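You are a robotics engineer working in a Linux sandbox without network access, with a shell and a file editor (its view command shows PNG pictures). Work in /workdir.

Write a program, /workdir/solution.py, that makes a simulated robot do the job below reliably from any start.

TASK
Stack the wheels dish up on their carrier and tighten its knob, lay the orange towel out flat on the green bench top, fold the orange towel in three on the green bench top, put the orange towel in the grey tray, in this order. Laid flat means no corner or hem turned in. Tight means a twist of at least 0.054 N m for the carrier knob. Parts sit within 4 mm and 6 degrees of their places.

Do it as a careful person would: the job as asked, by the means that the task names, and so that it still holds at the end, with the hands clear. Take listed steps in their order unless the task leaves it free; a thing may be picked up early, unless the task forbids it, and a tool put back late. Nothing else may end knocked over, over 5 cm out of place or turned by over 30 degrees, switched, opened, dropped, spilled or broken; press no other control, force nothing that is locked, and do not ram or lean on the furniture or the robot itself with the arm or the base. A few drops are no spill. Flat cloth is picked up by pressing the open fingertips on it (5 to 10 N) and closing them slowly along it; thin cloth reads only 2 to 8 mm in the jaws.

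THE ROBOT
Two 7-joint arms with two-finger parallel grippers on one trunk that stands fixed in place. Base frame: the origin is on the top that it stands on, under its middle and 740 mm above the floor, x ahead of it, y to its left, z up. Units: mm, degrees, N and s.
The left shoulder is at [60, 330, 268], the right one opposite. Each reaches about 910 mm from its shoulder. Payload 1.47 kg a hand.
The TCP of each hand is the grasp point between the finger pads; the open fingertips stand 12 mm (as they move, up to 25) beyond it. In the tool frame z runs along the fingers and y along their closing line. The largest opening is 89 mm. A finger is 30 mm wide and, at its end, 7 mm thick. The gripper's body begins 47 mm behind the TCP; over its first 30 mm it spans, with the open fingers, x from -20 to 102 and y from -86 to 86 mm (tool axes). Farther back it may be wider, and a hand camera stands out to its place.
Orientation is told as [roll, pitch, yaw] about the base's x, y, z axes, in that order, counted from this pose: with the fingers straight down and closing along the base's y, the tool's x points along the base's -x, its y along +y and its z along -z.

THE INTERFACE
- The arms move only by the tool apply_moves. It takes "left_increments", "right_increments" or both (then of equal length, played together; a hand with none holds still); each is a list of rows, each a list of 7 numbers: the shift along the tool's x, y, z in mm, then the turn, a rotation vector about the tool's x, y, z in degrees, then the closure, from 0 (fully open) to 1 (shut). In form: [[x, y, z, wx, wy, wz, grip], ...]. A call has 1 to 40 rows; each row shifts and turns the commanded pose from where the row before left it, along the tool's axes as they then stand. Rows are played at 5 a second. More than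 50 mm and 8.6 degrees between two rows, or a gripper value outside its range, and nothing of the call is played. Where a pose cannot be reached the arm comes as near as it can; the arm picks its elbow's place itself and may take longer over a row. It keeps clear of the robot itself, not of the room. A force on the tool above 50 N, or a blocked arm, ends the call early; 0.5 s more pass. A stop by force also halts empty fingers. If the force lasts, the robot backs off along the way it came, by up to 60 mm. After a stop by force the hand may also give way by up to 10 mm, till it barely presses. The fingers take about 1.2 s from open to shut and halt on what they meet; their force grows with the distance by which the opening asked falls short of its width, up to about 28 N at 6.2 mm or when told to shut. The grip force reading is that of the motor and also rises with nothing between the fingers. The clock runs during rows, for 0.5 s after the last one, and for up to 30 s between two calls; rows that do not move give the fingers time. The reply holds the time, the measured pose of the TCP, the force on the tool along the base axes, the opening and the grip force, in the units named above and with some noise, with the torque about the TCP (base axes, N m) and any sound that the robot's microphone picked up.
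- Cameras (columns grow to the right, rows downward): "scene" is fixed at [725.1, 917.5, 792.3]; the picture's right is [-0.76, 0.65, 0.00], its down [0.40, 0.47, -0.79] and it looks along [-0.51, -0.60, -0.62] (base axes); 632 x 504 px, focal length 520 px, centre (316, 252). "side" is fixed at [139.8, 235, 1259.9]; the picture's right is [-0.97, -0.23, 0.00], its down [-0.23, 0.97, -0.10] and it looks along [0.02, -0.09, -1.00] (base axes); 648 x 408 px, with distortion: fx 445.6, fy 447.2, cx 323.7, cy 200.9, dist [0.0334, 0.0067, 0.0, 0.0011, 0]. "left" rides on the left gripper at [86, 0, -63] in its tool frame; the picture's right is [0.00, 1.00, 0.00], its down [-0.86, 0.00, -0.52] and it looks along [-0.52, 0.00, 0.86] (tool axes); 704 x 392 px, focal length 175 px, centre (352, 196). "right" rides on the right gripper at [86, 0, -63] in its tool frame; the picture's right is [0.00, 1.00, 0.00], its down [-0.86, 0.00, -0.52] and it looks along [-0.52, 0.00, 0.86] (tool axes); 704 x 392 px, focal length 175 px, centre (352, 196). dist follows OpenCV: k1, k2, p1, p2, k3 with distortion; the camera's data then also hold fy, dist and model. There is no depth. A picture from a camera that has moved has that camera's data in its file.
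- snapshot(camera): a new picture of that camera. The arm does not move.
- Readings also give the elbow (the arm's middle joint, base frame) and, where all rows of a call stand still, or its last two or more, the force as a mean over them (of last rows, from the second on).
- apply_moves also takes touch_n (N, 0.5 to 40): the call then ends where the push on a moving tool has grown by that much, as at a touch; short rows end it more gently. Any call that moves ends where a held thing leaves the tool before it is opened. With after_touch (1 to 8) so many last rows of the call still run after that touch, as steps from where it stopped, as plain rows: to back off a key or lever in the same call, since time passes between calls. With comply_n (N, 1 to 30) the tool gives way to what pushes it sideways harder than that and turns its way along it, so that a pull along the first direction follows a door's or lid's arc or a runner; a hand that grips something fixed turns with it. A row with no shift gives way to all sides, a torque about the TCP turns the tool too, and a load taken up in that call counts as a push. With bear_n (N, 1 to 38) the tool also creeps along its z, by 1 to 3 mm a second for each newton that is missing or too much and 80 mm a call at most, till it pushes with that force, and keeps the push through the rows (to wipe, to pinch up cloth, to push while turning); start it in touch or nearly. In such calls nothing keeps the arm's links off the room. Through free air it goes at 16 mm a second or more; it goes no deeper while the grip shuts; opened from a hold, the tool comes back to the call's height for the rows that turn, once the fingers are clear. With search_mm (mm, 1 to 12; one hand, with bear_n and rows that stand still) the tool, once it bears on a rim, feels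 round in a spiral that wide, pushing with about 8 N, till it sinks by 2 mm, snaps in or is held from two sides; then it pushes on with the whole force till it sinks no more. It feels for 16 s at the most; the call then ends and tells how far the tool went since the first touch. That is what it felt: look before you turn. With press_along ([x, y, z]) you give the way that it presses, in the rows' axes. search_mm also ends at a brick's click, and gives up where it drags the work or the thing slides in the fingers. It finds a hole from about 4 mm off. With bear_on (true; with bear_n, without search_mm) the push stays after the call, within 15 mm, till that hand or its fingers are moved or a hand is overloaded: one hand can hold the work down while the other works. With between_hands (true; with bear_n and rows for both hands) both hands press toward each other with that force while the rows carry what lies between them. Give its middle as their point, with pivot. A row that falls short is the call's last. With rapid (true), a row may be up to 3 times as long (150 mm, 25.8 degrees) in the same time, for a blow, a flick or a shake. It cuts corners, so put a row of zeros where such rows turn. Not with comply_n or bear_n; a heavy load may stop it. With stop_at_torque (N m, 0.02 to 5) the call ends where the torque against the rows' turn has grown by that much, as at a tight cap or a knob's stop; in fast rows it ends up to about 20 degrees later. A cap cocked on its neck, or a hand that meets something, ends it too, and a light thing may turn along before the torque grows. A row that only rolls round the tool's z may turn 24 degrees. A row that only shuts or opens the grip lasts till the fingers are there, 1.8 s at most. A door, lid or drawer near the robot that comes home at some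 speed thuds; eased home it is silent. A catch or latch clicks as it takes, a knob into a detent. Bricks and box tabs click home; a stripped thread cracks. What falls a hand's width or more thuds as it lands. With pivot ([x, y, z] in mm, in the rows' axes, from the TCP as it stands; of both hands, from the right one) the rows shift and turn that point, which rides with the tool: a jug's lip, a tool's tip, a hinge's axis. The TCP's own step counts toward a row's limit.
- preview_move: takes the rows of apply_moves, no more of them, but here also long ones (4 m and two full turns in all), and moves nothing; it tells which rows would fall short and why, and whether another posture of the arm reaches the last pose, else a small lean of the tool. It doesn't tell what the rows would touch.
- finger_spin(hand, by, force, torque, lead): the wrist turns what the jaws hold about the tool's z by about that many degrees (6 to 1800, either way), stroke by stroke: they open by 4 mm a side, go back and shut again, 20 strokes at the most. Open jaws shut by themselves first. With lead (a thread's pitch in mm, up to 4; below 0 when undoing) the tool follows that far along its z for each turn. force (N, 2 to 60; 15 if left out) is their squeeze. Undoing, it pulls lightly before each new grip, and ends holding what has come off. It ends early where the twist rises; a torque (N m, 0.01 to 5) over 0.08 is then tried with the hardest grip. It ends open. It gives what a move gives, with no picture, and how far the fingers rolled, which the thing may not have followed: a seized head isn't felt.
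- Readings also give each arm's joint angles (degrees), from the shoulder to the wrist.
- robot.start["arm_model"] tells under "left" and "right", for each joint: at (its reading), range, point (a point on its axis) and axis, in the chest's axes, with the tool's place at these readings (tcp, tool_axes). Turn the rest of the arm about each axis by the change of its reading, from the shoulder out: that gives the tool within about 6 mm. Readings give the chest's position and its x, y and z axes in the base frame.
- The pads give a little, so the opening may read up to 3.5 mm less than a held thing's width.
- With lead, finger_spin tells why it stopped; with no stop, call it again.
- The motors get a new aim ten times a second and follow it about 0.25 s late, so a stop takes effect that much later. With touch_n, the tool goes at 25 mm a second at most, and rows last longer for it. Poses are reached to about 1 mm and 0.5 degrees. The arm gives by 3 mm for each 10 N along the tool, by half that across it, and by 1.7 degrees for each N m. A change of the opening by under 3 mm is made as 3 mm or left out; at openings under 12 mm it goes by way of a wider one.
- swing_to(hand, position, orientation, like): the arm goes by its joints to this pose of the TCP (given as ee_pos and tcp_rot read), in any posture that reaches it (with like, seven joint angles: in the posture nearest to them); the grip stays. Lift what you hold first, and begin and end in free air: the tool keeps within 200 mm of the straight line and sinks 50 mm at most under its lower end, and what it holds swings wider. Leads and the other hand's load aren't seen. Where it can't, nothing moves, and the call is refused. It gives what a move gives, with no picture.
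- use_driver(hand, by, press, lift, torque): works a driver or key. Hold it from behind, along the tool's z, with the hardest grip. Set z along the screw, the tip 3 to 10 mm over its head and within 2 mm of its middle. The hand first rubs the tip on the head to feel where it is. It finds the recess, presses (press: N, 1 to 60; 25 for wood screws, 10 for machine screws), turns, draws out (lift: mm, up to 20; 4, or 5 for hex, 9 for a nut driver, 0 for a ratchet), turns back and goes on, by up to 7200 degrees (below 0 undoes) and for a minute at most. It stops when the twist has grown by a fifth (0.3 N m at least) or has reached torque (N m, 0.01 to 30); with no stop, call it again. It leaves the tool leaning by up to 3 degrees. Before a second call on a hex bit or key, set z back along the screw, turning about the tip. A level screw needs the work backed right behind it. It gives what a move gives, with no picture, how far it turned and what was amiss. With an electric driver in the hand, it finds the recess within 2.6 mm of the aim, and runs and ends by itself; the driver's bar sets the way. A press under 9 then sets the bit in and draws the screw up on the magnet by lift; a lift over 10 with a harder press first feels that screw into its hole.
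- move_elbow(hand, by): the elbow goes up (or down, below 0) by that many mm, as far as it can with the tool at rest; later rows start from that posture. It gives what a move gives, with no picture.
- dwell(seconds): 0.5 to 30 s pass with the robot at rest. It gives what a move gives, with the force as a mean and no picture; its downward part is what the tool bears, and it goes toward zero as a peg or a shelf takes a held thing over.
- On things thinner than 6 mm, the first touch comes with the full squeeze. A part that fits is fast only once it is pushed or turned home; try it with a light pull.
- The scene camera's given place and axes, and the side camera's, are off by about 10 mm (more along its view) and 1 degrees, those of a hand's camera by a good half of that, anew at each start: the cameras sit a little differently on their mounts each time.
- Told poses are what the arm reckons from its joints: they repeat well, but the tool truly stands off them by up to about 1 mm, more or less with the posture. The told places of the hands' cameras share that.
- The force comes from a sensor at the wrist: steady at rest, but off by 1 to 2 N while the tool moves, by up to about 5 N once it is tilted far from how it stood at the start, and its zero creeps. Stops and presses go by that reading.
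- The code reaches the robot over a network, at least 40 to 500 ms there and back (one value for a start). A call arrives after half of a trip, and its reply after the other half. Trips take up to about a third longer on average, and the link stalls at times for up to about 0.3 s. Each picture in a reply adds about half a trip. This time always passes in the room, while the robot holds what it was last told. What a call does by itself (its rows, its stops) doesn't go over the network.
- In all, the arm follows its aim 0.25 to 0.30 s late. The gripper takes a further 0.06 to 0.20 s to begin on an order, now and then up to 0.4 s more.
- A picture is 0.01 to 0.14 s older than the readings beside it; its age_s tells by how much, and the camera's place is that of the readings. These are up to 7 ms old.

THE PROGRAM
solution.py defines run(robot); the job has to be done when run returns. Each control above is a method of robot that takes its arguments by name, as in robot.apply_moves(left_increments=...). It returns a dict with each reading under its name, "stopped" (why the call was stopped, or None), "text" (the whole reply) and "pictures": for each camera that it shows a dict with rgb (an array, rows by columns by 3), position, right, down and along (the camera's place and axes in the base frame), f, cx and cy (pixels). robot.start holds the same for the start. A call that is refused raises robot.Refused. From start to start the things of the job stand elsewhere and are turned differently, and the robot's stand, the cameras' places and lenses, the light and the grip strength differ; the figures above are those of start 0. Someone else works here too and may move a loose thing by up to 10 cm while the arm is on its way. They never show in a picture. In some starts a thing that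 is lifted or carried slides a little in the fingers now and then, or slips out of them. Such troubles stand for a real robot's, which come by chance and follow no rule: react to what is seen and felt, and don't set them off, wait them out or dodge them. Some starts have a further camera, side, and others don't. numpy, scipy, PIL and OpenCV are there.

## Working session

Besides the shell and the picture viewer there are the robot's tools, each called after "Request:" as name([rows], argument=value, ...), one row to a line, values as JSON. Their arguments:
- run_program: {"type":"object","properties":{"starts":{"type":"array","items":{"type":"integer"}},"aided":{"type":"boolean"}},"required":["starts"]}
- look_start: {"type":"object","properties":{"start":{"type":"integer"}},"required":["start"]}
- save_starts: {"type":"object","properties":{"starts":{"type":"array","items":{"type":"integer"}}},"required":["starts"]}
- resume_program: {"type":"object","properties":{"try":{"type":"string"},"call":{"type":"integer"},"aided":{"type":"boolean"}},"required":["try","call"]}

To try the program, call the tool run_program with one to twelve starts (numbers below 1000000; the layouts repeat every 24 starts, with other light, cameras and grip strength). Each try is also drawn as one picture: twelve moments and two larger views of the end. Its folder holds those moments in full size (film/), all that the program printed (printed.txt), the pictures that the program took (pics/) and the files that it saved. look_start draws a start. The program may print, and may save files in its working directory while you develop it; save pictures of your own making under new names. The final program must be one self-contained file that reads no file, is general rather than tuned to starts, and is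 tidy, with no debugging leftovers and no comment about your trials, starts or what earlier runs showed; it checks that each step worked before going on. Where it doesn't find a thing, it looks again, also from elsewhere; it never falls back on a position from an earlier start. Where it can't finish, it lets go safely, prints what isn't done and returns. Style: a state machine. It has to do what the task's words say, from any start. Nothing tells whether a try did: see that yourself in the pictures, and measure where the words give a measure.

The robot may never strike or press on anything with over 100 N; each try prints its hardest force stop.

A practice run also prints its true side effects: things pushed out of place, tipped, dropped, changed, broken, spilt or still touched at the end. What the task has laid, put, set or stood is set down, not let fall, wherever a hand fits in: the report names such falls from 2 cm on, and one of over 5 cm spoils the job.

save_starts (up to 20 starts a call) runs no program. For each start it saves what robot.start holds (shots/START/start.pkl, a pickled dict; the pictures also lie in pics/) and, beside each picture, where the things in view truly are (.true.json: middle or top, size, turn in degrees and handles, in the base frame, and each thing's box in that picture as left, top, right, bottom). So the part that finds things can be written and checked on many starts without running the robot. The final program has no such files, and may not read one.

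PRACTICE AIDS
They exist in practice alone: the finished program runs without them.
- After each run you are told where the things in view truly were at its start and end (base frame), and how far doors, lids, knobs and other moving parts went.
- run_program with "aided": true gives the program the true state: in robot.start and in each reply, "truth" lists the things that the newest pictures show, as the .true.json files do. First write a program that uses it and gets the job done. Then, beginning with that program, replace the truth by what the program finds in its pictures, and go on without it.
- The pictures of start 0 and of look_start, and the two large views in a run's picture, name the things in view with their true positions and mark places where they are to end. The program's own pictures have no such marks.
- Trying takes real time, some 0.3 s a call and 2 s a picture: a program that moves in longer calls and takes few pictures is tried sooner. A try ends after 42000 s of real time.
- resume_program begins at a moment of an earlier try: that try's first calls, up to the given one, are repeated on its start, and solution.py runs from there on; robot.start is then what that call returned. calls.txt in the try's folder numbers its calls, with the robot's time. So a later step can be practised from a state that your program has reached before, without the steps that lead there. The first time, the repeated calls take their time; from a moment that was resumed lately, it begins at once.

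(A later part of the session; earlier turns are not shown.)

```bash
cd /workdir; cat src/a_core.py
```

```text
"""Stack the wheels on their carrier and tighten its knob, then lay the towel out flat, fold it
in three and put it in the tray.

Units are mm, degrees and N, in the base frame. A pose is [x, y, z, heading, lean_x, lean_y]: the
TCP, the compass direction of the hand's camera side, and how far the wrist leans along x and y.
"""
import math
from collections import Counter, namedtuple
from enum import Enum, auto
from itertools import product

import cv2
import numpy as np
from scipy.optimize import least_squares
from scipy.spatial.transform import Rotation

# The robot.
HANDS = ("left", "right")
OTHER = {"left": "right", "right": "left"}
SIDE = {"left": 1.0, "right": -1.0}
SHOULDER = {"left": np.array([60.0, 330.0, 268.0]), "right": np.array([60.0, -330.0, 268.0])}
UPPER_ARM, FOREARM, WRIST_OFFSET, HAND_LENGTH = 297.7, 351.2, 76.0, 247.0
SHOULDER_HOUSING = 88.0  # how far its middle stands out to the inner side of the arm
WRIST_SPAN = (142.0, 638.0)  # least and greatest distance from the shoulder to the wrist
ROLL_LIMIT = 165.0
ELBOW_SWING_LIMIT = 120.0  # sideways from its highest place
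WOUND_UP = 80.0  # twist of the upper arm beyond which raising the elbow no longer undoes it
ELBOW_BACK_LIMIT = -100.0  # there is a wall behind the robot
OPEN = 88.9
CAMERA = (92.0, 0.0, -72.0)  # middle of a hand camera's housing, in the tool frame

# The things.
WHEEL_COUNT, WHEEL_RADIUS, WHEEL_HEIGHT = 4, 28.0, 26.0
HUB_RADIUS, HUB_HEIGHT = 22.5, 25.5
KNOB_RADIUS, KNOB_HEIGHT, KNOB_NECK, THREAD_PITCH = 14.5, 18.0, 5.0, 1.25
FOOT_RADIUS, FOOT_HEIGHT, ROD_TOP = 45.0, 14.0, 127.0
STACK_TOP = FOOT_HEIGHT + WHEEL_COUNT * WHEEL_HEIGHT
TOWEL_LENGTH, TOWEL_WIDTH = 356.0, 254.0
TRAY_LENGTH, TRAY_WIDTH, TRAY_HEIGHT, TRAY_FLOOR = 330.0, 200.0, 25.0, 4.0


class Setback(Exception):
    """A step went wrong in a way that is worth another attempt."""


class NoWay(Setback):
    """No clear way was found for an arm, and nothing has moved."""


# ---------------------------------------------------------------------------------- geometry

def wrap(angle, period=360.0):
    return (angle + period / 2) % period - period / 2


def length(vector):
    return np.linalg.norm(vector, axis=-1)


def unit(vector):
    return vector / np.maximum(length(vector), 1e-9)[..., None]


def compass(angle):
    return np.stack([np.cos(np.radians(angle)), np.sin(np.radians(angle))], axis=-1)


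def bearing(vector):
    return np.degrees(np.arctan2(vector[..., 1], vector[..., 0]))


def turned(points, angle):
    return np.asarray(points) @ np.array([compass(angle), compass(angle + 90)])


def azimuth(hand, point):
    return bearing(point[..., :2] - SHOULDER[hand][:2])


def at_height(point, z):
    return np.array([point[0], point[1], z], float)


def shifted(pose, shift):
    """The pose moved by an (x, y) or (x, y, z) shift."""
    moved = np.array(pose, float)
    moved[..., :len(shift)] += shift
    return moved


def raised(pose, by):
    return shifted(pose, (0.0, 0.0, by))


def axes_of(pose):
    """The tool's axes, as columns, for one pose or an array of them."""
    flat = np.reshape(pose, (-1, 6))
    cos, sin = compass(flat[:, 3]).T
    zero = np.zeros(len(flat))
    upright = np.stack([cos, sin, zero, sin, -cos, zero, zero, zero, zero - 1], -1).reshape(-1, 3, 3)
    lean = Rotation.from_rotvec(np.stack([-flat[:, 5], flat[:, 4], zero], -1), degrees=True)
    return (lean.as_matrix() @ upright).reshape(np.shape(pose)[:-1] + (3, 3))


def pose_of(position, axes):
    up = -axes[:, 2]
    lean = unit(up[:2]) * math.degrees(math.atan2(length(up[:2]), up[2]))
    side = Rotation.from_rotvec([lean[1], -lean[0], 0.0], degrees=True).apply(axes[:, 0])
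    return np.array([*position, bearing(side), *lean])


def pose_holding(point, offset, heading, lean=(0.0, 0.0)):
    """The pose(s) at which the tool-frame point `offset` lies at `point`."""
    shape = np.broadcast_shapes(np.shape(point)[:-1], np.shape(heading), np.shape(lean)[:-1])
    pose = np.zeros(shape + (6,))
    pose[..., 3], pose[..., 4:] = heading, lean
    pose[..., :3] = point - point_on(pose, offset)
    return pose


def point_on(pose, offset):
    """Where the tool-frame point `offset` lies at this pose."""
    return pose[..., :3] + (axes_of(pose) @ np.asarray(offset, float)[..., None])[..., 0]


def offset_of(pose, point):
    return axes_of(pose).T @ (point - pose[:3])


def tip_length(opening):
    """How far the fingertips stand beyond the TCP; they swing out on 55 mm links."""
    return math.sqrt(55.0 ** 2 - (opening / 2 - 9.0) ** 2) - 30.0


def resampled(path, count):
    """`count` evenly numbered points along a sequence of poses or points."""
    path = np.asarray(path, float)
    where = np.linspace(0, len(path) - 1, count)
    return np.stack([np.interp(where, np.arange(len(path)), column) for column in path.T], -1)


# --------------------------------------------------------------------------- room for the arms

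class Block(namedtuple("Block", "centre radius top half angle", defaults=((0.0, 0.0), 0.0))):
    """An upright obstacle: a rectangle with the given half sides, grown by a radius."""

    def gap(self, points):
        """Distance in plan from the points to the outline, negative inside."""
        along = compass(self.angle)
        x, y = points[..., 0] - self.centre[0], points[..., 1] - self.centre[1]
        u = np.abs(x * along[0] + y * along[1]) - self.half[0]
        v = np.abs(y * along[0] - x * along[1]) - self.half[1]
        return corner_distance(u, v) - self.radius

    def distance(self, points):
        return corner_distance(self.gap(points), points[..., 2] - self.top)


def corner_distance(u, v):
    return np.hypot(np.maximum(u, 0), np.maximum(v, 0)) + np.minimum(np.maximum(u, v), 0)


TRUNK = [Block((0.0, 0.0), 26.0, 1500.0), Block((0.0, 0.0), 48.0, 100.0),
         Block((-12.0, 0.0), 4.0, 130.0, (78.0, 26.0))]
PEDESTALS = [Block(SHOULDER[hand][:2], radius, top) for hand in HANDS
             for radius, top in ((50.0, 320.0), (64.0, 12.0))]


def hand_balls(opening, load):
    """Balls [x, y, z, radius] in the tool frame that cover the hand, its camera and a round load."""
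    y, z = opening / 2, tip_length(opening)
    balls = [(*CAMERA, 28), (58, 0, -103, 18), (-48, 0, -105, 30),
             (0, 0, -145, 48), (0, 0, -200, 48), (0, 0, -250, 50)] + ([(0, 0, 19, load)] if load else [])
    for s in (-1, 1):
        balls += [(8, s * (y + 4), z - 7, 7), (-8, s * (y + 4), z - 7, 7), (0, s * (y + 7), z - 30, 15),
                  (0, s * (y + 20), z - 58, 22), (0, s * 25, -85, 38)]
    return np.array(balls, float)


def posture(hand, pose, axes):
    """Wrist and elbow of the elbow-up posture, and the mm that it has to spare of reach and from the wall."""
    shoulder, tool_z = SHOULDER[hand], axes[..., 2]
    heel = pose[..., :3] - HAND_LENGTH * tool_z
    outward = unit((heel - shoulder) * [1, 1, 0])
    wrist = heel - WRIST_OFFSET * unit(outward - (outward * tool_z).sum(-1, keepdims=True) * tool_z)
    span, ahead = length(wrist - shoulder), ((wrist - shoulder) * outward).sum(-1)
    bend = np.arccos(np.clip((UPPER_ARM ** 2 + span ** 2 - FOREARM ** 2) / (2 * UPPER_ARM * span), -1, 1))
    rise = (np.arctan2(wrist[..., 2] - shoulder[2], ahead) + bend)[..., None]
    elbow = shoulder + UPPER_ARM * (np.cos(rise) * outward + np.sin(rise) * [0, 0, 1])
    from_wall = wall_gap(elbow, SIDE[hand] * outward[..., 1])
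    return wrist, elbow, np.minimum.reduce([span - WRIST_SPAN[0], WRIST_SPAN[1] - span, ahead - 110.0, from_wall - 5.0])


def wall_gap(elbow, facing):
    """Room between the wall and the elbow. The forearm's housing stands far out on one side of it, and the
    upper arm's less far on the other; `facing` is the cosine between the forearm's side and the wall's."""
    return elbow[..., 0] - np.maximum(30.0 * np.abs(facing), 85.0 * facing - 20.0) - ELBOW_BACK_LIMIT


class Body:
    """One arm as a set of balls, at a pose or an array of poses."""

    def __init__(self, hand, pose, opening, load=0.0, first_joint=None):
        self.hand, self.pose = hand, pose
        axes, balls = axes_of(pose), hand_balls(opening, load)
        wrist, elbow, self.spare = posture(hand, pose, axes)
        self.span = length(wrist - SHOULDER[hand])
        outer_side = SIDE[hand] * unit(np.cross([0, 0, 1], wrist - SHOULDER[hand]))
        housing = -outer_side if first_joint is None else np.append(compass(-SIDE[hand] * (first_joint + 90.0)), 0.0)
        links = [wrist + 60.0 * outer_side, SHOULDER[hand] + SHOULDER_HOUSING * housing]
        links += [wrist + t * (elbow - wrist) for t in (0.0, 0.25, 0.5, 0.75, 1.0)]
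        links += [elbow + t * (SHOULDER[hand] - elbow) for t in (0.3, 0.6, 1.0)]
        self.in_hand = len(balls)
        self.centres = np.concatenate([pose[..., None, :3] + balls[:, :3] @ np.swapaxes(axes, -1, -2),
                                       np.stack(links, -2)], -2)
        self.radii = np.concatenate([balls[:, 3], [55, 62, 58, 58, 58, 62, 68, 62, 62, 75]])

    def roll(self):
        """How far the last joint may be turned; a sideways lean turns it, the more so with an inward one."""
        ahead, lean = azimuth(self.hand, self.centres[..., 5, :]), self.pose[..., 4:]
        outward, sideways = (lean * compass(ahead)).sum(-1), (lean * compass(ahead + 90.0)).sum(-1)
        upright = self.pose[..., 3] - ahead
        return np.maximum(np.abs(upright), np.abs(upright - sideways * np.clip(1.0 - 0.05 * outward, 0.7, 2.5)))

    def room(self, blocks):
        """The least margin at each pose: of reach, of wrist roll and to the obstacles."""
        count = self.in_hand
        hand, radii = self.centres[..., :count, :], self.radii[:count]
        margins = [self.spare, ROLL_LIMIT - self.roll(),
                   hand[..., 0, 2] - radii[0], (hand[..., 0] - radii).min(-1) - ELBOW_BACK_LIMIT + 50.0,
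                   (length(hand - SHOULDER[self.hand]) - radii).min(-1) - 90.0]
        other_arm = Block(SHOULDER[OTHER[self.hand]][:2], 76.0, 600.0)
        margins += [(block.distance(self.centres) - self.radii).min(-1) for block in TRUNK]
        margins += [(block.distance(hand) - radii).min(-1) for block in [other_arm, *PEDESTALS, *blocks]]
        return np.minimum.reduce(margins)

    def gap_to(self, other):
        apart = length(self.centres[..., :, None, :] - other.centres[..., None, :, :])
        return (apart - self.radii[:, None] - other.radii).min((-1, -2))


def arc(hand, start, goal, bulge, delay):
    """Poses from start to goal that go round the shoulder rather than past it. A `delay` over 1 puts off the roll."""
    def polar(pose):
        angle = azimuth(hand, pose)
        return [angle, length(pose[:2] - SHOULDER[hand][:2]), pose[2], pose[3] - angle,
                pose[4:] @ compass(angle), pose[4:] @ compass(angle + 90)]

    count = 2 + int(max(length(goal[:3] - start[:3]) / 55.0, length(goal[3:] - start[3:]) / 20.0, bulge / 20.0))
    angle, reach, z, roll, out, across = resampled([polar(start), polar(goal)], count).T
    part = np.linspace(0.0, 1.0, count)
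    reach = reach + bulge * np.sin(math.pi * part)
    roll = roll[0] + (roll[-1] - roll[0]) * part / (part + delay * (1.0 - part))
    lean = compass(angle) * out[:, None] + compass(angle + 90) * across[:, None]
    return np.column_stack([SHOULDER[hand][:2] + compass(angle) * reach[:, None], z, angle + roll, lean])


def within_reach(hand, point, nearest, farthest):
    """The point, moved along the line from the shoulder until it lies at a fitting distance."""
    away = point[:2] - SHOULDER[hand][:2]
    return SHOULDER[hand][:2] + unit(away) * np.clip(length(away), nearest, farthest)


def routes(hand, start, goal):
    """Ways from start to goal, the shortest first."""
    for level in (0.0, 125.0, 205.0, 280.0):
        if 0.0 < level <= min(start[2], goal[2]):
            continue
        for nearest in (300.0, 0.0)[level == 0.0:]:
            first, last = (np.array([*within_reach(hand, pose, nearest, math.inf), level, *pose[3:]])
                           if pose[2] < level else pose for pose in (start, goal))
            climb = resampled([start, first], 1 + math.ceil(length(first - start) / 55.0))
            sink = resampled([last, goal], 1 + math.ceil(length(last - goal) / 55.0))
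            for delay, bulge in product((1.0, 5.0, 0.2), (0.0, 80.0, 160.0, -80.0)):
                yield np.concatenate([climb[:-1], arc(hand, first, last, bulge, delay), sink[1:]])


# ------------------------------------------------------------------------------------ motion

class Linkage:
    """Foresees how an arm's joints follow the tool, each step with the least change of angles."""

    def __init__(self, hand, model, chest):
        self.hand, self.rest, self.axes = hand, np.array(model["at"]), unit(np.array(model["axis"]))
        self.points = np.array(model["point"]) + chest
        self.tcp, self.tool_axes = np.array(model["tcp"]) + chest, np.array(model["tool_axes"]).T

    def frames(self, angles):
        """A point on each joint's axis, these axes, the TCP and the tool's axes."""
        turn, shift, points, axes = np.eye(3), np.zeros(3), [], []
        joints = Rotation.from_rotvec(self.axes * (angles - self.rest)[:, None], degrees=True).as_matrix()
        for point, axis, joint in zip(self.points, self.axes, joints):
            points.append(turn @ point + shift)
            axes.append(turn @ axis)
            turn, shift = turn @ joint, shift + turn @ (point - joint @ point)
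        return np.array(points), np.array(axes), turn @ self.tcp + shift, turn @ self.tool_axes

    def clear_steps(self, angles, poses):
        """How many steps the arm can take along the poses: with its elbow at ease, and with it off the wall."""
        angles, gaps, asides, twists = np.array(angles, float), [], [], []
        for pose, goal in zip(poses, axes_of(poses)):
            for part in (0.34, 0.5, 1.0):
                points, axes, tcp, tool_axes = self.frames(angles)
                lack = np.concatenate([pose[:3] - tcp, Rotation.from_matrix(goal @ tool_axes.T).as_rotvec()])
                rates = np.vstack([np.cross(axes, tcp - points).T, axes.T])
                angles += part * np.degrees(np.linalg.pinv(rates) @ lack).clip(-30.0, 30.0)
            points, axes = self.frames(angles)[:2]
            elbow, wrist = points[[3, 5], :2] - SHOULDER[self.hand][:2]
            gaps.append(wall_gap(points[3], -SIDE[self.hand] * axes[3, 0]))
            asides.append(abs(elbow @ turned(unit(wrist), 90.0)))
            twists.append(abs(angles[2]))
        gaps, asides, twists = np.array([gaps, asides, twists])
        cramped = (gaps < min(0.0, gaps[0] - 5.0)) | (asides > max(ELBOW_SWING_LIMIT, asides[0] + 40.0))
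        if twists[0] < WOUND_UP < twists.max():
            cramped[1:] |= twists[1:] > 0.6 * WOUND_UP
        at_wall = gaps < np.minimum(np.where(np.arange(len(gaps)) > 1, -10.0, -28.0), gaps[0] - 2.0)
        return [np.append(barred, True).argmax() - 1 for barred in (cramped, at_wall)]


class Arms:
    """Moves the two arms by poses in the base frame and keeps their latest readings."""

    def __init__(self, robot):
        self.robot, self.reading = robot, robot.start
        self.linkage = {hand: Linkage(hand, robot.start["arm_model"][hand], robot.start["chest position"])
                        for hand in HANDS}
        self.aim = {hand: self.pose(hand) for hand in HANDS}
        self.opening = {hand: self.width(hand) for hand in HANDS}
        self.was_hindered = False  # on the last way through free air; the next one is then felt out slowly

    def pose(self, hand):
        turn = Rotation.from_euler("xyz", self.reading[hand + "_tcp_rot"], degrees=True)
        pose = pose_of(self.reading[hand + "_ee_pos"], turn.as_matrix() * [-1, 1, -1])
        by_joint = azimuth(hand, pose) + SIDE[hand] * self.joints(hand)[6]
        pose[3] = by_joint + wrap(pose[3] - by_joint)
        return pose

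    def joints(self, hand):
        return self.reading[hand + "_joint angles"]

    def width(self, hand):
        return float(np.clip(self.reading[hand + "_gripper_width"], 0.0, OPEN))

    def force(self, hand):
        return np.array(self.reading.get(hand + "_mean force", self.reading[hand + "_contact_force"]))

    def holds(self, hand):
        return self.opening[hand] == 0.0 and self.width(hand) > 1.15

    def body(self, hand):
        return Body(hand, self.aim[hand], self.width(hand), first_joint=self.joints(hand)[0])

    def note(self, reply, hands=()):
        """Take in a reply. A hand that was stopped or fell short goes on from where it is."""
        self.reading = reply
        for hand in hands:
            pose = self.pose(hand)
            if reply["stopped"] or length(pose - self.aim[hand]) > 8.0:
                self.aim[hand] = pose
        return reply["stopped"]

    def take_over(self, reply, hand):
        """Go on from wherever a built-in skill has left the hand."""
        self.reading = reply
        self.aim[hand] = self.pose(hand)

    def rest(self, seconds):
        self.note(self.robot.dwell(seconds=seconds))

    def follow(self, paths, opening=None, step=40.0, turn=8.0, **options):
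        """Lead each hand through its poses, in step with the other. Returns why it stopped, or None.

        `opening` and `step` (mm a row) are one value, or one for each pose.
        """
        count = len(next(iter(paths.values())))
        steps = np.broadcast_to(step, count)
        tracks = {hand: [np.append(self.aim[hand], self.opening[hand])] for hand in paths}
        for index in range(count):
            goals = {hand: np.append(path[index], self.opening[hand] if opening is None
                                     else np.broadcast_to(opening, count)[index]) for hand, path in paths.items()}
            changes = [goals[hand] - tracks[hand][-1] for hand in paths]
            rows = max(max(length(c[:3]) / steps[index], length(c[3:6]) / turn) for c in changes)
            for hand, track in tracks.items():
                track.extend(resampled([track[-1], goals[hand]], max(1, math.ceil(rows - 1e-6)) + 1)[1:])
        return self.play({hand: np.array(track) for hand, track in tracks.items()}, options)

    def play(self, tracks, options):
        """Send the tracks in calls of up to 40 rows, raising an elbow where it would stray too far."""
        first, last, lifted = 0, len(next(iter(tracks.values()))) - 1, set()
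        while first < last:
            clear = {hand: self.linkage[hand].clear_steps(self.joints(hand), track[first:first + 41, :6])
                     for hand, track in tracks.items()}
            cramped = min(clear, key=clear.get)
            end = first + clear[cramped][0]
            if (cramped, first) in lifted:
                end = max(end, first + min(4, *(steps[1] for steps in clear.values())))
                if end == first:
                    return "there is no room for the elbow"
            if end > first:
                rows = {hand + "_increments": self.rows(track[first:end + 1]) for hand, track in tracks.items()}
                reply = self.robot.apply_moves(**rows, **options)
                for hand, track in tracks.items():
                    self.aim[hand], self.opening[hand] = track[end, :6].copy(), track[end, 6]
                if self.note(reply, tracks):
                    return reply["stopped"]
                if any(length(self.aim[hand][:3] - track[end, :3]) > 35.0 for hand, track in tracks.items()):
                    return "an arm fell short"
            if end < min(first + 40, last):
                lifted.add((cramped, end))
                self.note(self.robot.move_elbow(hand=cramped, by=250))
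            first = end
        return None

    @staticmethod
    def rows(track):
        axes = axes_of(track[:, :6])
        into_tool = np.swapaxes(axes[:-1], 1, 2)
        shifts = (into_tool @ np.diff(track[:, :3], axis=0)[..., None])[..., 0]
        turns = Rotation.from_matrix(into_tool @ axes[1:]).as_rotvec(degrees=True)
        closures = np.clip(1.0 - track[1:, 6] / OPEN, 0.0, 1.0)
        return np.column_stack([shifts, turns, closures]).round(4).tolist()

    def move(self, hand, *poses, **how):
        return self.follow({hand: poses}, **how)

    def grip(self, hand, opening):
        return self.move(hand, self.aim[hand], opening=opening)

    def swing(self, hand, pose, first_joint):
        """Go to an upright pose by the joints, with the first one at about this angle."""
        orientation = Rotation.from_matrix(axes_of(pose) * [-1, 1, -1]).as_euler("xyz", degrees=True)
        like = np.array([first_joint, 0.0, -SIDE[hand] * azimuth(hand, pose) - first_joint, 117.0, 0.0, 63.0, 0.0])
        reply = self.robot.swing_to(hand=hand, position=pose[:3].tolist(), orientation=orientation.tolist(), like=like.tolist())
        self.take_over(reply, hand)

    def settle(self, hand, pose):
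        """Go to a nearby pose in free air and work off what the arm lacks of it."""
        self.move(hand, pose, step=15.0)
        lack = pose - self.pose(hand)
        if length(lack[:2]) > 1.5 or length(lack[4:]) > 1.0:
            self.move(hand, self.aim[hand] + 0.7 * lack)

    def route(self, hand, goal, blocks, opening, load, other, apart):
        """The first way with room to spare that stays `apart` from the other arm, else the roomiest: (margin, poses)."""
        best = (-math.inf, None)
        for path in routes(hand, self.aim[hand], goal):
            body = Body(hand, resampled(path, 3 * len(path) - 2), opening, load)
            room = body.room(blocks)
            margin = min(room.min() - min(room[0] - 2.0, room[-1] - 2.0, 12.0), body.gap_to(other).min() - apart)
            if margin > best[0]:
                best = (margin, path)
            if margin >= 0.0:
                break
        return best

    def stages(self, goals, blocks, opening, load):
        """The paths to the goals: both hands at once where they keep apart, else one after the other."""
        wide = {hand: max(self.width(hand), opening or 0.0) for hand in HANDS}
        now = {hand: self.body(hand) for hand in HANDS}
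        then = {hand: Body(hand, goals[hand], wide[hand]) if hand in goals else now[hand] for hand in HANDS}
        apart = min(now["left"].gap_to(now["right"]), then["left"].gap_to(then["right"]), 45.0) - 4.0

        def way(hand, bodies):
            return self.route(hand, goals[hand], blocks, wide[hand], load, bodies[OTHER[hand]], apart)

        late = {hand: way(hand, then) for hand in goals}
        count = max(len(path) for _, path in late.values())
        stages = [{hand: resampled(path, count) for hand, (_, path) in late.items()}]
        margin = min(margin for margin, _ in late.values())
        if len(goals) == 2:
            gaps = Body("left", stages[0]["left"], wide["left"]).gap_to(Body("right", stages[0]["right"], wide["right"]))
            if gaps.min() < apart or margin < 0.0:
                early = {hand: way(hand, now) for hand in HANDS}
                lead = max(HANDS, key=lambda hand: min(early[hand][0], late[OTHER[hand]][0]))
                margin = min(early[lead][0], late[OTHER[lead]][0])
                stages = [{lead: early[lead][1]}, {OTHER[lead]: late[OTHER[lead]][1]}]
        if margin < -12.0:
            raise NoWay("there is no clear way for the arm")
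        return stages

    def travel(self, goals, blocks, opening=None, load=0.0):
        """Bring one hand or both through free air to their goals."""
        pace = dict(step=28.0, turn=8.4) if load else dict(rapid=True, step=70.0, turn=23.0)
        pace = dict(step=12.0, turn=4.0, touch_n=12.0) if self.was_hindered else pace
        for stage in self.stages(goals, blocks, opening, load) if goals else []:
            self.was_hindered = True
            stopped = self.follow({hand: [*path[1:], path[-1]] for hand, path in stage.items()}, opening, **pace)
            if stopped:
                raise Setback(stopped)
            for hand in stage:
                if length(self.pose(hand) - goals[hand]) > 8.0:
                    self.move(hand, goals[hand], step=15.0, turn=4.0, touch_n=12.0)
                if length(self.pose(hand) - goals[hand]) > 8.0:
                    raise Setback(f"the {hand} arm fell short of its goal")
            self.was_hindered = False
```

```bash
cd /workdir; cat src/c_cell.py src/z_run.py
```

```text
# ------------------------------------------------------------------------- what is on the bench

HEADINGS = np.arange(-150.0, 151.0, 7.5)  # counted from the direction in which the arm points
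MID_BENCH = np.array([340.0, 0.0])
SLOPES_IN_VIEW = (-0.92, 0.26)  # of a hand camera's rays, toward its side
PARKED, ASIDE = 46.0, 70.0  # how far an arm turns outward to wait, and to make way for the other


def upright_over(hand, point, z, roll=0.0):
    return np.array([point[0], point[1], z, azimuth(hand, point) + roll, 0.0, 0.0])


def parked(hand):
    return upright_over(hand, SHOULDER[hand][:2] + 430.0 * compass(PARKED * SIDE[hand]), 240.0)


def aside(hand):
    return upright_over(hand, SHOULDER[hand][:2] + 465.0 * compass(ASIDE * SIDE[hand]), 240.0)


class Cell:
    """What is known of the things on the bench, and the means to look at them again."""

    def __init__(self, robot):
        self.robot, self.arms, self.hand_eye = robot, Arms(robot), HandEye()
        self.bench = self.carrier = self.knob = self.tray = self.towel = None
        self.wheels, self.missed_pinches, self.stacked, self.surveys = [], [], 0, 0

    def look(self, hand):
        return View(self.robot.snapshot(camera=hand)["pictures"][hand], self.hand_eye.mount[hand])

    def blocks(self, but=None):
        """The rigid things as obstacles, but for the one at the given place."""
        blocks = [Block(wheel, WHEEL_RADIUS, WHEEL_HEIGHT) for wheel in self.wheels]
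        if self.knob is not None:
            blocks.append(Block(self.knob, KNOB_RADIUS, KNOB_HEIGHT))
        if self.carrier is not None:
            blocks += [Block(self.carrier, FOOT_RADIUS, FOOT_HEIGHT),
                       Block(self.carrier, WHEEL_RADIUS, hub_level(self.stacked)),
                       Block(self.carrier, KNOB_RADIUS, STACK_TOP + KNOB_HEIGHT)]
        if self.tray is not None:
            blocks += tray_walls(self.tray)
        return [block for block in blocks if but is None or length(block.centre - but) > 1.0]

    def clearance(self, points):
        """How far the points lie from the bench's edge and from all that stands on it."""
        blocks = self.blocks() + TRUNK + PEDESTALS + ([] if self.tray is None else [tray_outline(self.tray)])
        return np.minimum.reduce([block.gap(points) for block in blocks] + [self.bench.margin(points)])

    def floor(self, point):
        return TRAY_FLOOR if self.tray is not None and tray_outline(self.tray).gap(point) < 0.0 else 0.0

    def misses_at(self, point):
        return sum(length(point - miss) < 12.0 for miss in self.missed_pinches)

    def is_waiting(self, hand):
        return min(length(self.arms.aim[hand] - pose) for pose in (parked(hand), aside(hand))) < 10.0

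    def go(self, goals, **how):
        """Bring the hands to their goals, by way of their waiting places if they hinder each other."""
        self.unwind(goals)
        try:
            self.go_straight(goals, **how)
        except NoWay:
            self.park(load=how.get("load", 0.0))
            self.go_straight(goals, **how)

    def go_straight(self, goals, **how):
        """A hand without a goal goes to wait at the side, and goes first if the other comes near its shoulder."""
        idle = {hand: parked(hand) for hand in HANDS if hand not in goals and not self.is_waiting(hand)}
        for hand, goal in goals.items():
            if OTHER[hand] not in goals and length(goal[:2] - SHOULDER[OTHER[hand]][:2]) < 300.0:
                self.arms.travel(idle, self.blocks(), **how)
                self.make_way(hand, goal[None])
                idle = {}
        self.arms.travel({**idle, **goals}, self.blocks(), **how)

    def park(self, **how):
        self.arms.travel({hand: parked(hand) for hand in HANDS if not self.is_waiting(hand)}, self.blocks(), **how)

    def unwind(self, hands):
        """Bring back to its plain posture an arm that has wound up about its upper link."""
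        arms = self.arms
        wound = [hand for hand in hands if abs(arms.joints(hand)[2]) > (45.0 if self.is_waiting(hand) else WOUND_UP)]
        if wound and not any(map(arms.holds, HANDS)):
            self.park()
            for hand in wound:
                print("DEV unwind", hand, round(arms.joints(hand)[2]))
                arms.swing(hand, parked(hand), -PARKED)

    def make_way(self, hand, poses):
        """Turn the housing on the waiting arm's shoulder away if this hand comes close to it at these poses."""
        arms, waiting = self.arms, OTHER[hand]
        margins = np.minimum(Body(hand, poses, arms.width(hand)).gap_to(arms.body(waiting)) - 35.0,
                             length(poses[:, :2] - SHOULDER[waiting][:2]) - 250.0)
        toward = SIDE[waiting] * azimuth(waiting, poses[margins.argmin()])
        first_joint = -90.0 - toward + (95.0 if toward > -30.0 else -95.0)
        if margins.min() < 0.0 and self.is_waiting(waiting) and abs(arms.joints(waiting)[0] - first_joint) > 25.0:
            print("DEV make way", waiting, round(first_joint))
            arms.swing(waiting, aside(waiting), first_joint)

    def free_hands(self):
        """Set down whatever the hands hold, open them and draw them up clear of the things."""
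        arms = self.arms
        arms.rest(1.0)
        lowered = {hand: [raised(arms.aim[hand], min(30.0 - arms.aim[hand][2], 0.0))] for hand in HANDS if arms.holds(hand)}
        if lowered:
            arms.follow(lowered, step=5.0, touch_n=5.0)
        for hand in HANDS:
            aim = arms.aim[hand]
            arms.move(hand, aim, raised(aim, np.clip(175.0 - aim[2], 0.0, 70.0)),
                      opening=min(arms.width(hand) + 24.0, OPEN), step=20.0)

    def look_down_on(self, points, z, ahead=0.0, hands=HANDS):
        """Get the points into one picture, with their middle about `ahead` of the TCP on the camera's side."""
        middle, options = np.mean(points, axis=0), []
        for hand in hands:
            poses = np.array([upright_over(hand, within_reach(hand, middle + shift, 300.0, 640.0), z, roll)
                              for shift in level_grid((-120, -120), (161, 121), 40.0, 0.0).reshape(-1, 3)[:, :2] for roll in HEADINGS])
            side, present = compass(poses[:, 3]), self.arms.aim[hand]
            slopes = (((points - poses[:, None, :2]) * side[:, None]).sum(-1) - CAMERA[0]) / (z - CAMERA[2])
            score = (np.minimum(Body(hand, poses, self.arms.width(hand)).room(self.blocks()), 20.0)
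                     - 80.0 * np.abs(slopes - np.clip(slopes, *SLOPES_IN_VIEW)).max(1)
                     - 0.06 * length(poses[:, :2] + ahead * side - middle)
                     - 0.02 * np.abs(poses[:, 3] - present[3]) - 0.003 * length(poses[:, :2] - present[:2])
                     - 10.0 * (length(poses[:, :2] - SHOULDER[OTHER[hand]][:2]) < 250.0))
            options.append((score.max(), hand, poses[score.argmax()]))
        _, hand, pose = max(options, key=lambda option: option[0])
        self.go({hand: pose})
        return self.look(hand)

    def survey(self):
        """Look over the whole bench, each time from other places."""
        ahead, roll = [(365.0, 0.0), (330.0, 90.0), (430.0, -45.0)][self.surveys % 3]
        self.surveys += 1
        pictures = []
        for middle in (165.0, -165.0):
            self.go({hand: np.array([ahead, middle + 285.0 * SIDE[hand], 320.0, roll * SIDE[hand], 0.0, 0.0])
                     for hand in HANDS}, opening=OPEN)
            pictures += [(hand, self.look(hand).picture) for hand in HANDS]
        self.take_stock(pictures)
        for hand in reversed(HANDS):
            if self.wheels and not self.hand_eye.is_known(hand):
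                self.calibrate(hand)
                self.take_stock(pictures)

    def take_stock(self, pictures):
        views = [View(picture, self.hand_eye.mount[hand]) for hand, picture in pictures]
        self.bench = Bench(views)

        def best_first(finder):
            found = [(fit, view) for view in views for fit in finder(view, self.bench)]
            found.sort(key=lambda pair: length(pair[0].centre - pair[1].position[:2]) - 400.0 * pair[0].share)
            return [fit for fit, _ in found]

        self.carrier = next((fit.centre for fit in best_first(find_carriers)), None)
        self.knob = next((fit.centre for fit in best_first(find_knobs)), None)
        self.towel = next((fit.centre for fit in best_first(find_towels)), None)
        self.tray = next(iter(best_first(find_trays)), self.tray)
        self.wheels = []
        for fit in best_first(self.loose_hubs):
            if all(length(fit.centre - wheel) > 45.0 for wheel in self.wheels):
                self.wheels.append(fit.centre)

    def loose_hubs(self, view, bench):
        fits = find_hubs(view, bench)
        if self.carrier is None or not self.stacked:
            return fits
        top = view.on_plane(view.project(at_height(self.carrier, hub_level(self.stacked))), HUB_HEIGHT)
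        return [fit for fit in fits if length(fit.centre - top) > 35.0]

    def calibrate(self, hand):
        wheel = min(self.wheels, key=lambda wheel: length(wheel - (380.0, 130.0 * SIDE[hand])))
        over = within_reach(hand, np.maximum(wheel, (290.0, -np.inf)), 330.0, 620.0)
        for z, roll in ((250.0, 0.0), (165.0, 110.0), (165.0, 0.0), (165.0, -110.0)):
            self.go({hand: upright_over(hand, over, z, roll)})
            view = self.look(hand)
            self.hand_eye.learn(hand, view, self.loose_hubs(view, self.bench))

    def see_wheel(self, hand, near):
        """Where the wheel that was last seen at `near` lies now, and by how many quarter turns it has toppled."""
        view = self.look(hand)
        self.hand_eye.learn(hand, view, self.loose_hubs(view, self.bench))
        view = View(view.picture, self.hand_eye.mount[hand])
        self.wheels = [wheel for wheel in self.wheels if length(wheel - near) > 1.0]
        fresh = [fit.centre for fit in self.loose_hubs(view, self.bench) if length(fit.centre - near) < 150.0
                 and all(length(fit.centre - wheel) > WHEEL_RADIUS for wheel in self.wheels)]
        if not fresh:
            raise Setback("the wheel is not where it was")
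        self.wheels.append(min(fresh, key=lambda place: length(place - near)))
        return self.wheels[-1], wheel_topple(view, self.wheels[-1])

    def see_knob(self, hand, near):
        view = self.look(hand)
        self.knob = min((fit.centre for fit in find_knobs(view, self.bench)), key=lambda place: length(place - near), default=None)
        if self.knob is None:
            raise Setback("the knob is not where it was")
        quarters = knob_topple(view, self.knob)
        if quarters == 2:
            self.knob = fit_knob(view, self.knob, -KNOB_NECK).centre
        return self.knob, quarters

    def forget(self, place):
        """Take the loose part at this place off the plan of the bench."""
        self.wheels = [wheel for wheel in self.wheels if length(wheel - place) > 1.0]
        if self.knob is not None and length(self.knob - place) < 1.0:
            self.knob = None

    def look_at_tray(self):
        """Look down on the tray and note where it stands now; returns the view."""
        if self.tray is None:
            raise Setback("the tray is not in view")
        view = self.look_down_on(oblong_corners(Oblong(*self.tray[:2], TRAY_LENGTH, TRAY_WIDTH), -40.0), 260.0)
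        fits = find_trays(view, self.bench)
        if not fits:
            raise Setback("the tray is not where it was")
        self.tray = fits[0]
        return view

    def notice_moves(self, view):
        """Follow the tray and the carrier where the view shows them well away from where they stood."""
        for fit in find_trays(view, self.bench):
            if self.tray is None or view.is_above(fit.centre) and 12.0 < length(fit.centre - self.tray.centre) < 130.0:
                print("DEV tray moved", self.tray, fit)
                self.tray = fit
        places = [fit.centre for fit in find_carriers(view, self.bench) if view.is_above(fit.centre)]
        nearest = min(places, key=lambda place: length(place - self.carrier), default=self.carrier)
        if 15.0 < length(nearest - self.carrier) < 130.0:
            print("DEV carrier moved", self.carrier, nearest)
            self.carrier = nearest

    def see_carrier(self, view):
        """Note where the carrier stands now; tell whether it is in the view."""
        fits = [fit_foot(view, self.carrier)]
        if not is_foot(view, fits[0], 0.45):
            fits = find_carriers(view, self.bench)
        if fits:
            self.carrier = min(fits, key=lambda fit: length(fit.centre - self.carrier)).centre
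        return bool(fits)


# ----------------------------------------------------------------------------- state machine

TIME_LIMIT = 2400.0  # s; then the robot gives up
MOST_VISITS = {State.FREE_HANDS: 20, State.SET_ASIDE: 14, State.TURN_OVER: 14, State.TIGHTEN_KNOB: 6,
               State.LIFT_TOWEL: 26, State.SCOOP_TOWEL: 24, State.CHECK_TOWEL: 100}
TAKING_HOLD = (State.LIFT_TOWEL, State.SMOOTH_TOWEL, State.FOLD_TOWEL, State.SCOOP_TOWEL)
TIME_LIMIT = 900.0  # DEV


class Job:
    def __init__(self, robot):
        self.robot, self.cell = robot, Cell(robot)
        self.carrier, self.towel = CarrierWork(self.cell), TowelWork(self.cell)
        self.handlers = {
            State.SURVEY: self.survey,
            State.CHECK_CARRIER: self.carrier.check_carrier,
            State.PICK_PART: self.carrier.pick_part,
            State.TURN_OVER: self.carrier.turn_over,
            State.SET_ASIDE: self.carrier.set_aside,
            State.BRING_OVER_ROD: self.carrier.bring_over_rod,
            State.THREAD_WHEEL: self.carrier.thread_wheel,
            State.START_KNOB: self.carrier.start_knob,
            State.TIGHTEN_KNOB: self.carrier.tighten_knob,
            State.CHECK_TOWEL: self.towel.check_towel,
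            State.LIFT_TOWEL: self.towel.lift_towel,
            State.LAY_TOWEL: self.towel.lay_towel,
            State.SMOOTH_TOWEL: self.towel.smooth_towel,
            State.FOLD_TOWEL: self.towel.fold_towel,
            State.SCOOP_TOWEL: self.towel.scoop_towel,
            State.STOW_TOWEL: self.towel.stow_towel,
            State.CHECK_TRAY: self.towel.check_tray,
            State.FREE_HANDS: self.free_hands,
        }

    def survey(self):
        self.cell.survey()
        if self.cell.carrier is None:
            raise Setback("the carrier is not in view")
        return State.CHECK_TOWEL if self.carrier.knob_is_tight else State.CHECK_CARRIER

    def free_hands(self):
        self.cell.free_hands()
        return State.SURVEY

    def step(self, state):
        """Run one state and return the next."""
        try:
            return self.handlers[state]()
        except (Setback, self.robot.Refused) as trouble:
            print(f"{state.name}: {trouble}")
            return self.recovery(state, trouble)

    def recovery(self, state, trouble):
        """The state that follows a setback."""
        if state is State.BRING_OVER_ROD and self.carrier.holds_part():
            return State.SET_ASIDE
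        if state in (State.LIFT_TOWEL, State.LAY_TOWEL) and self.towel.hangs_by_one_hand():
            return State.LAY_TOWEL
        if state in (State.SCOOP_TOWEL, State.STOW_TOWEL) and self.towel.may_stow_again():
            return State.STOW_TOWEL
        if state in TAKING_HOLD and isinstance(trouble, NoWay):
            return State.CHECK_TOWEL
        return State.FREE_HANDS

    def undone(self):
        steps = {"stack the wheels": self.cell.stacked == WHEEL_COUNT, "tighten the knob": self.carrier.knob_is_tight,
                 "lay the towel out flat": self.towel.was_flat, "fold the towel in three": self.towel.is_pleated,
                 "put the towel in the tray": self.towel.is_stowed}
        return [step for step, done in steps.items() if not done]

    def run(self):
        state, visits = State.SURVEY, Counter()
        while (state is not State.DONE and visits[state] < MOST_VISITS.get(state, 40)
               and (self.cell.arms.reading["clock"] < TIME_LIMIT or any(map(self.cell.arms.holds, HANDS)))):
            visits[state] += 1
            print("DEV", state.name, self.robot.n, self.cell.arms.reading["clock"], self.cell.stacked, self.cell.carrier)
            if state is State.CHECK_TOWEL and visits[state] == 1: print("DEV mounts", {h: m.round(3).tolist() for h, m in self.cell.hand_eye.mount.items()})
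            state = self.step(state)
        try:
            self.cell.free_hands()
            self.cell.park()
        except (Setback, self.robot.Refused) as trouble:
            print(f"The arms are not parked: {trouble}")
        print("Not done: " + ", ".join(self.undone()) if self.undone() else "The job is done.")


def run(robot):
    Job(robot).run()
```

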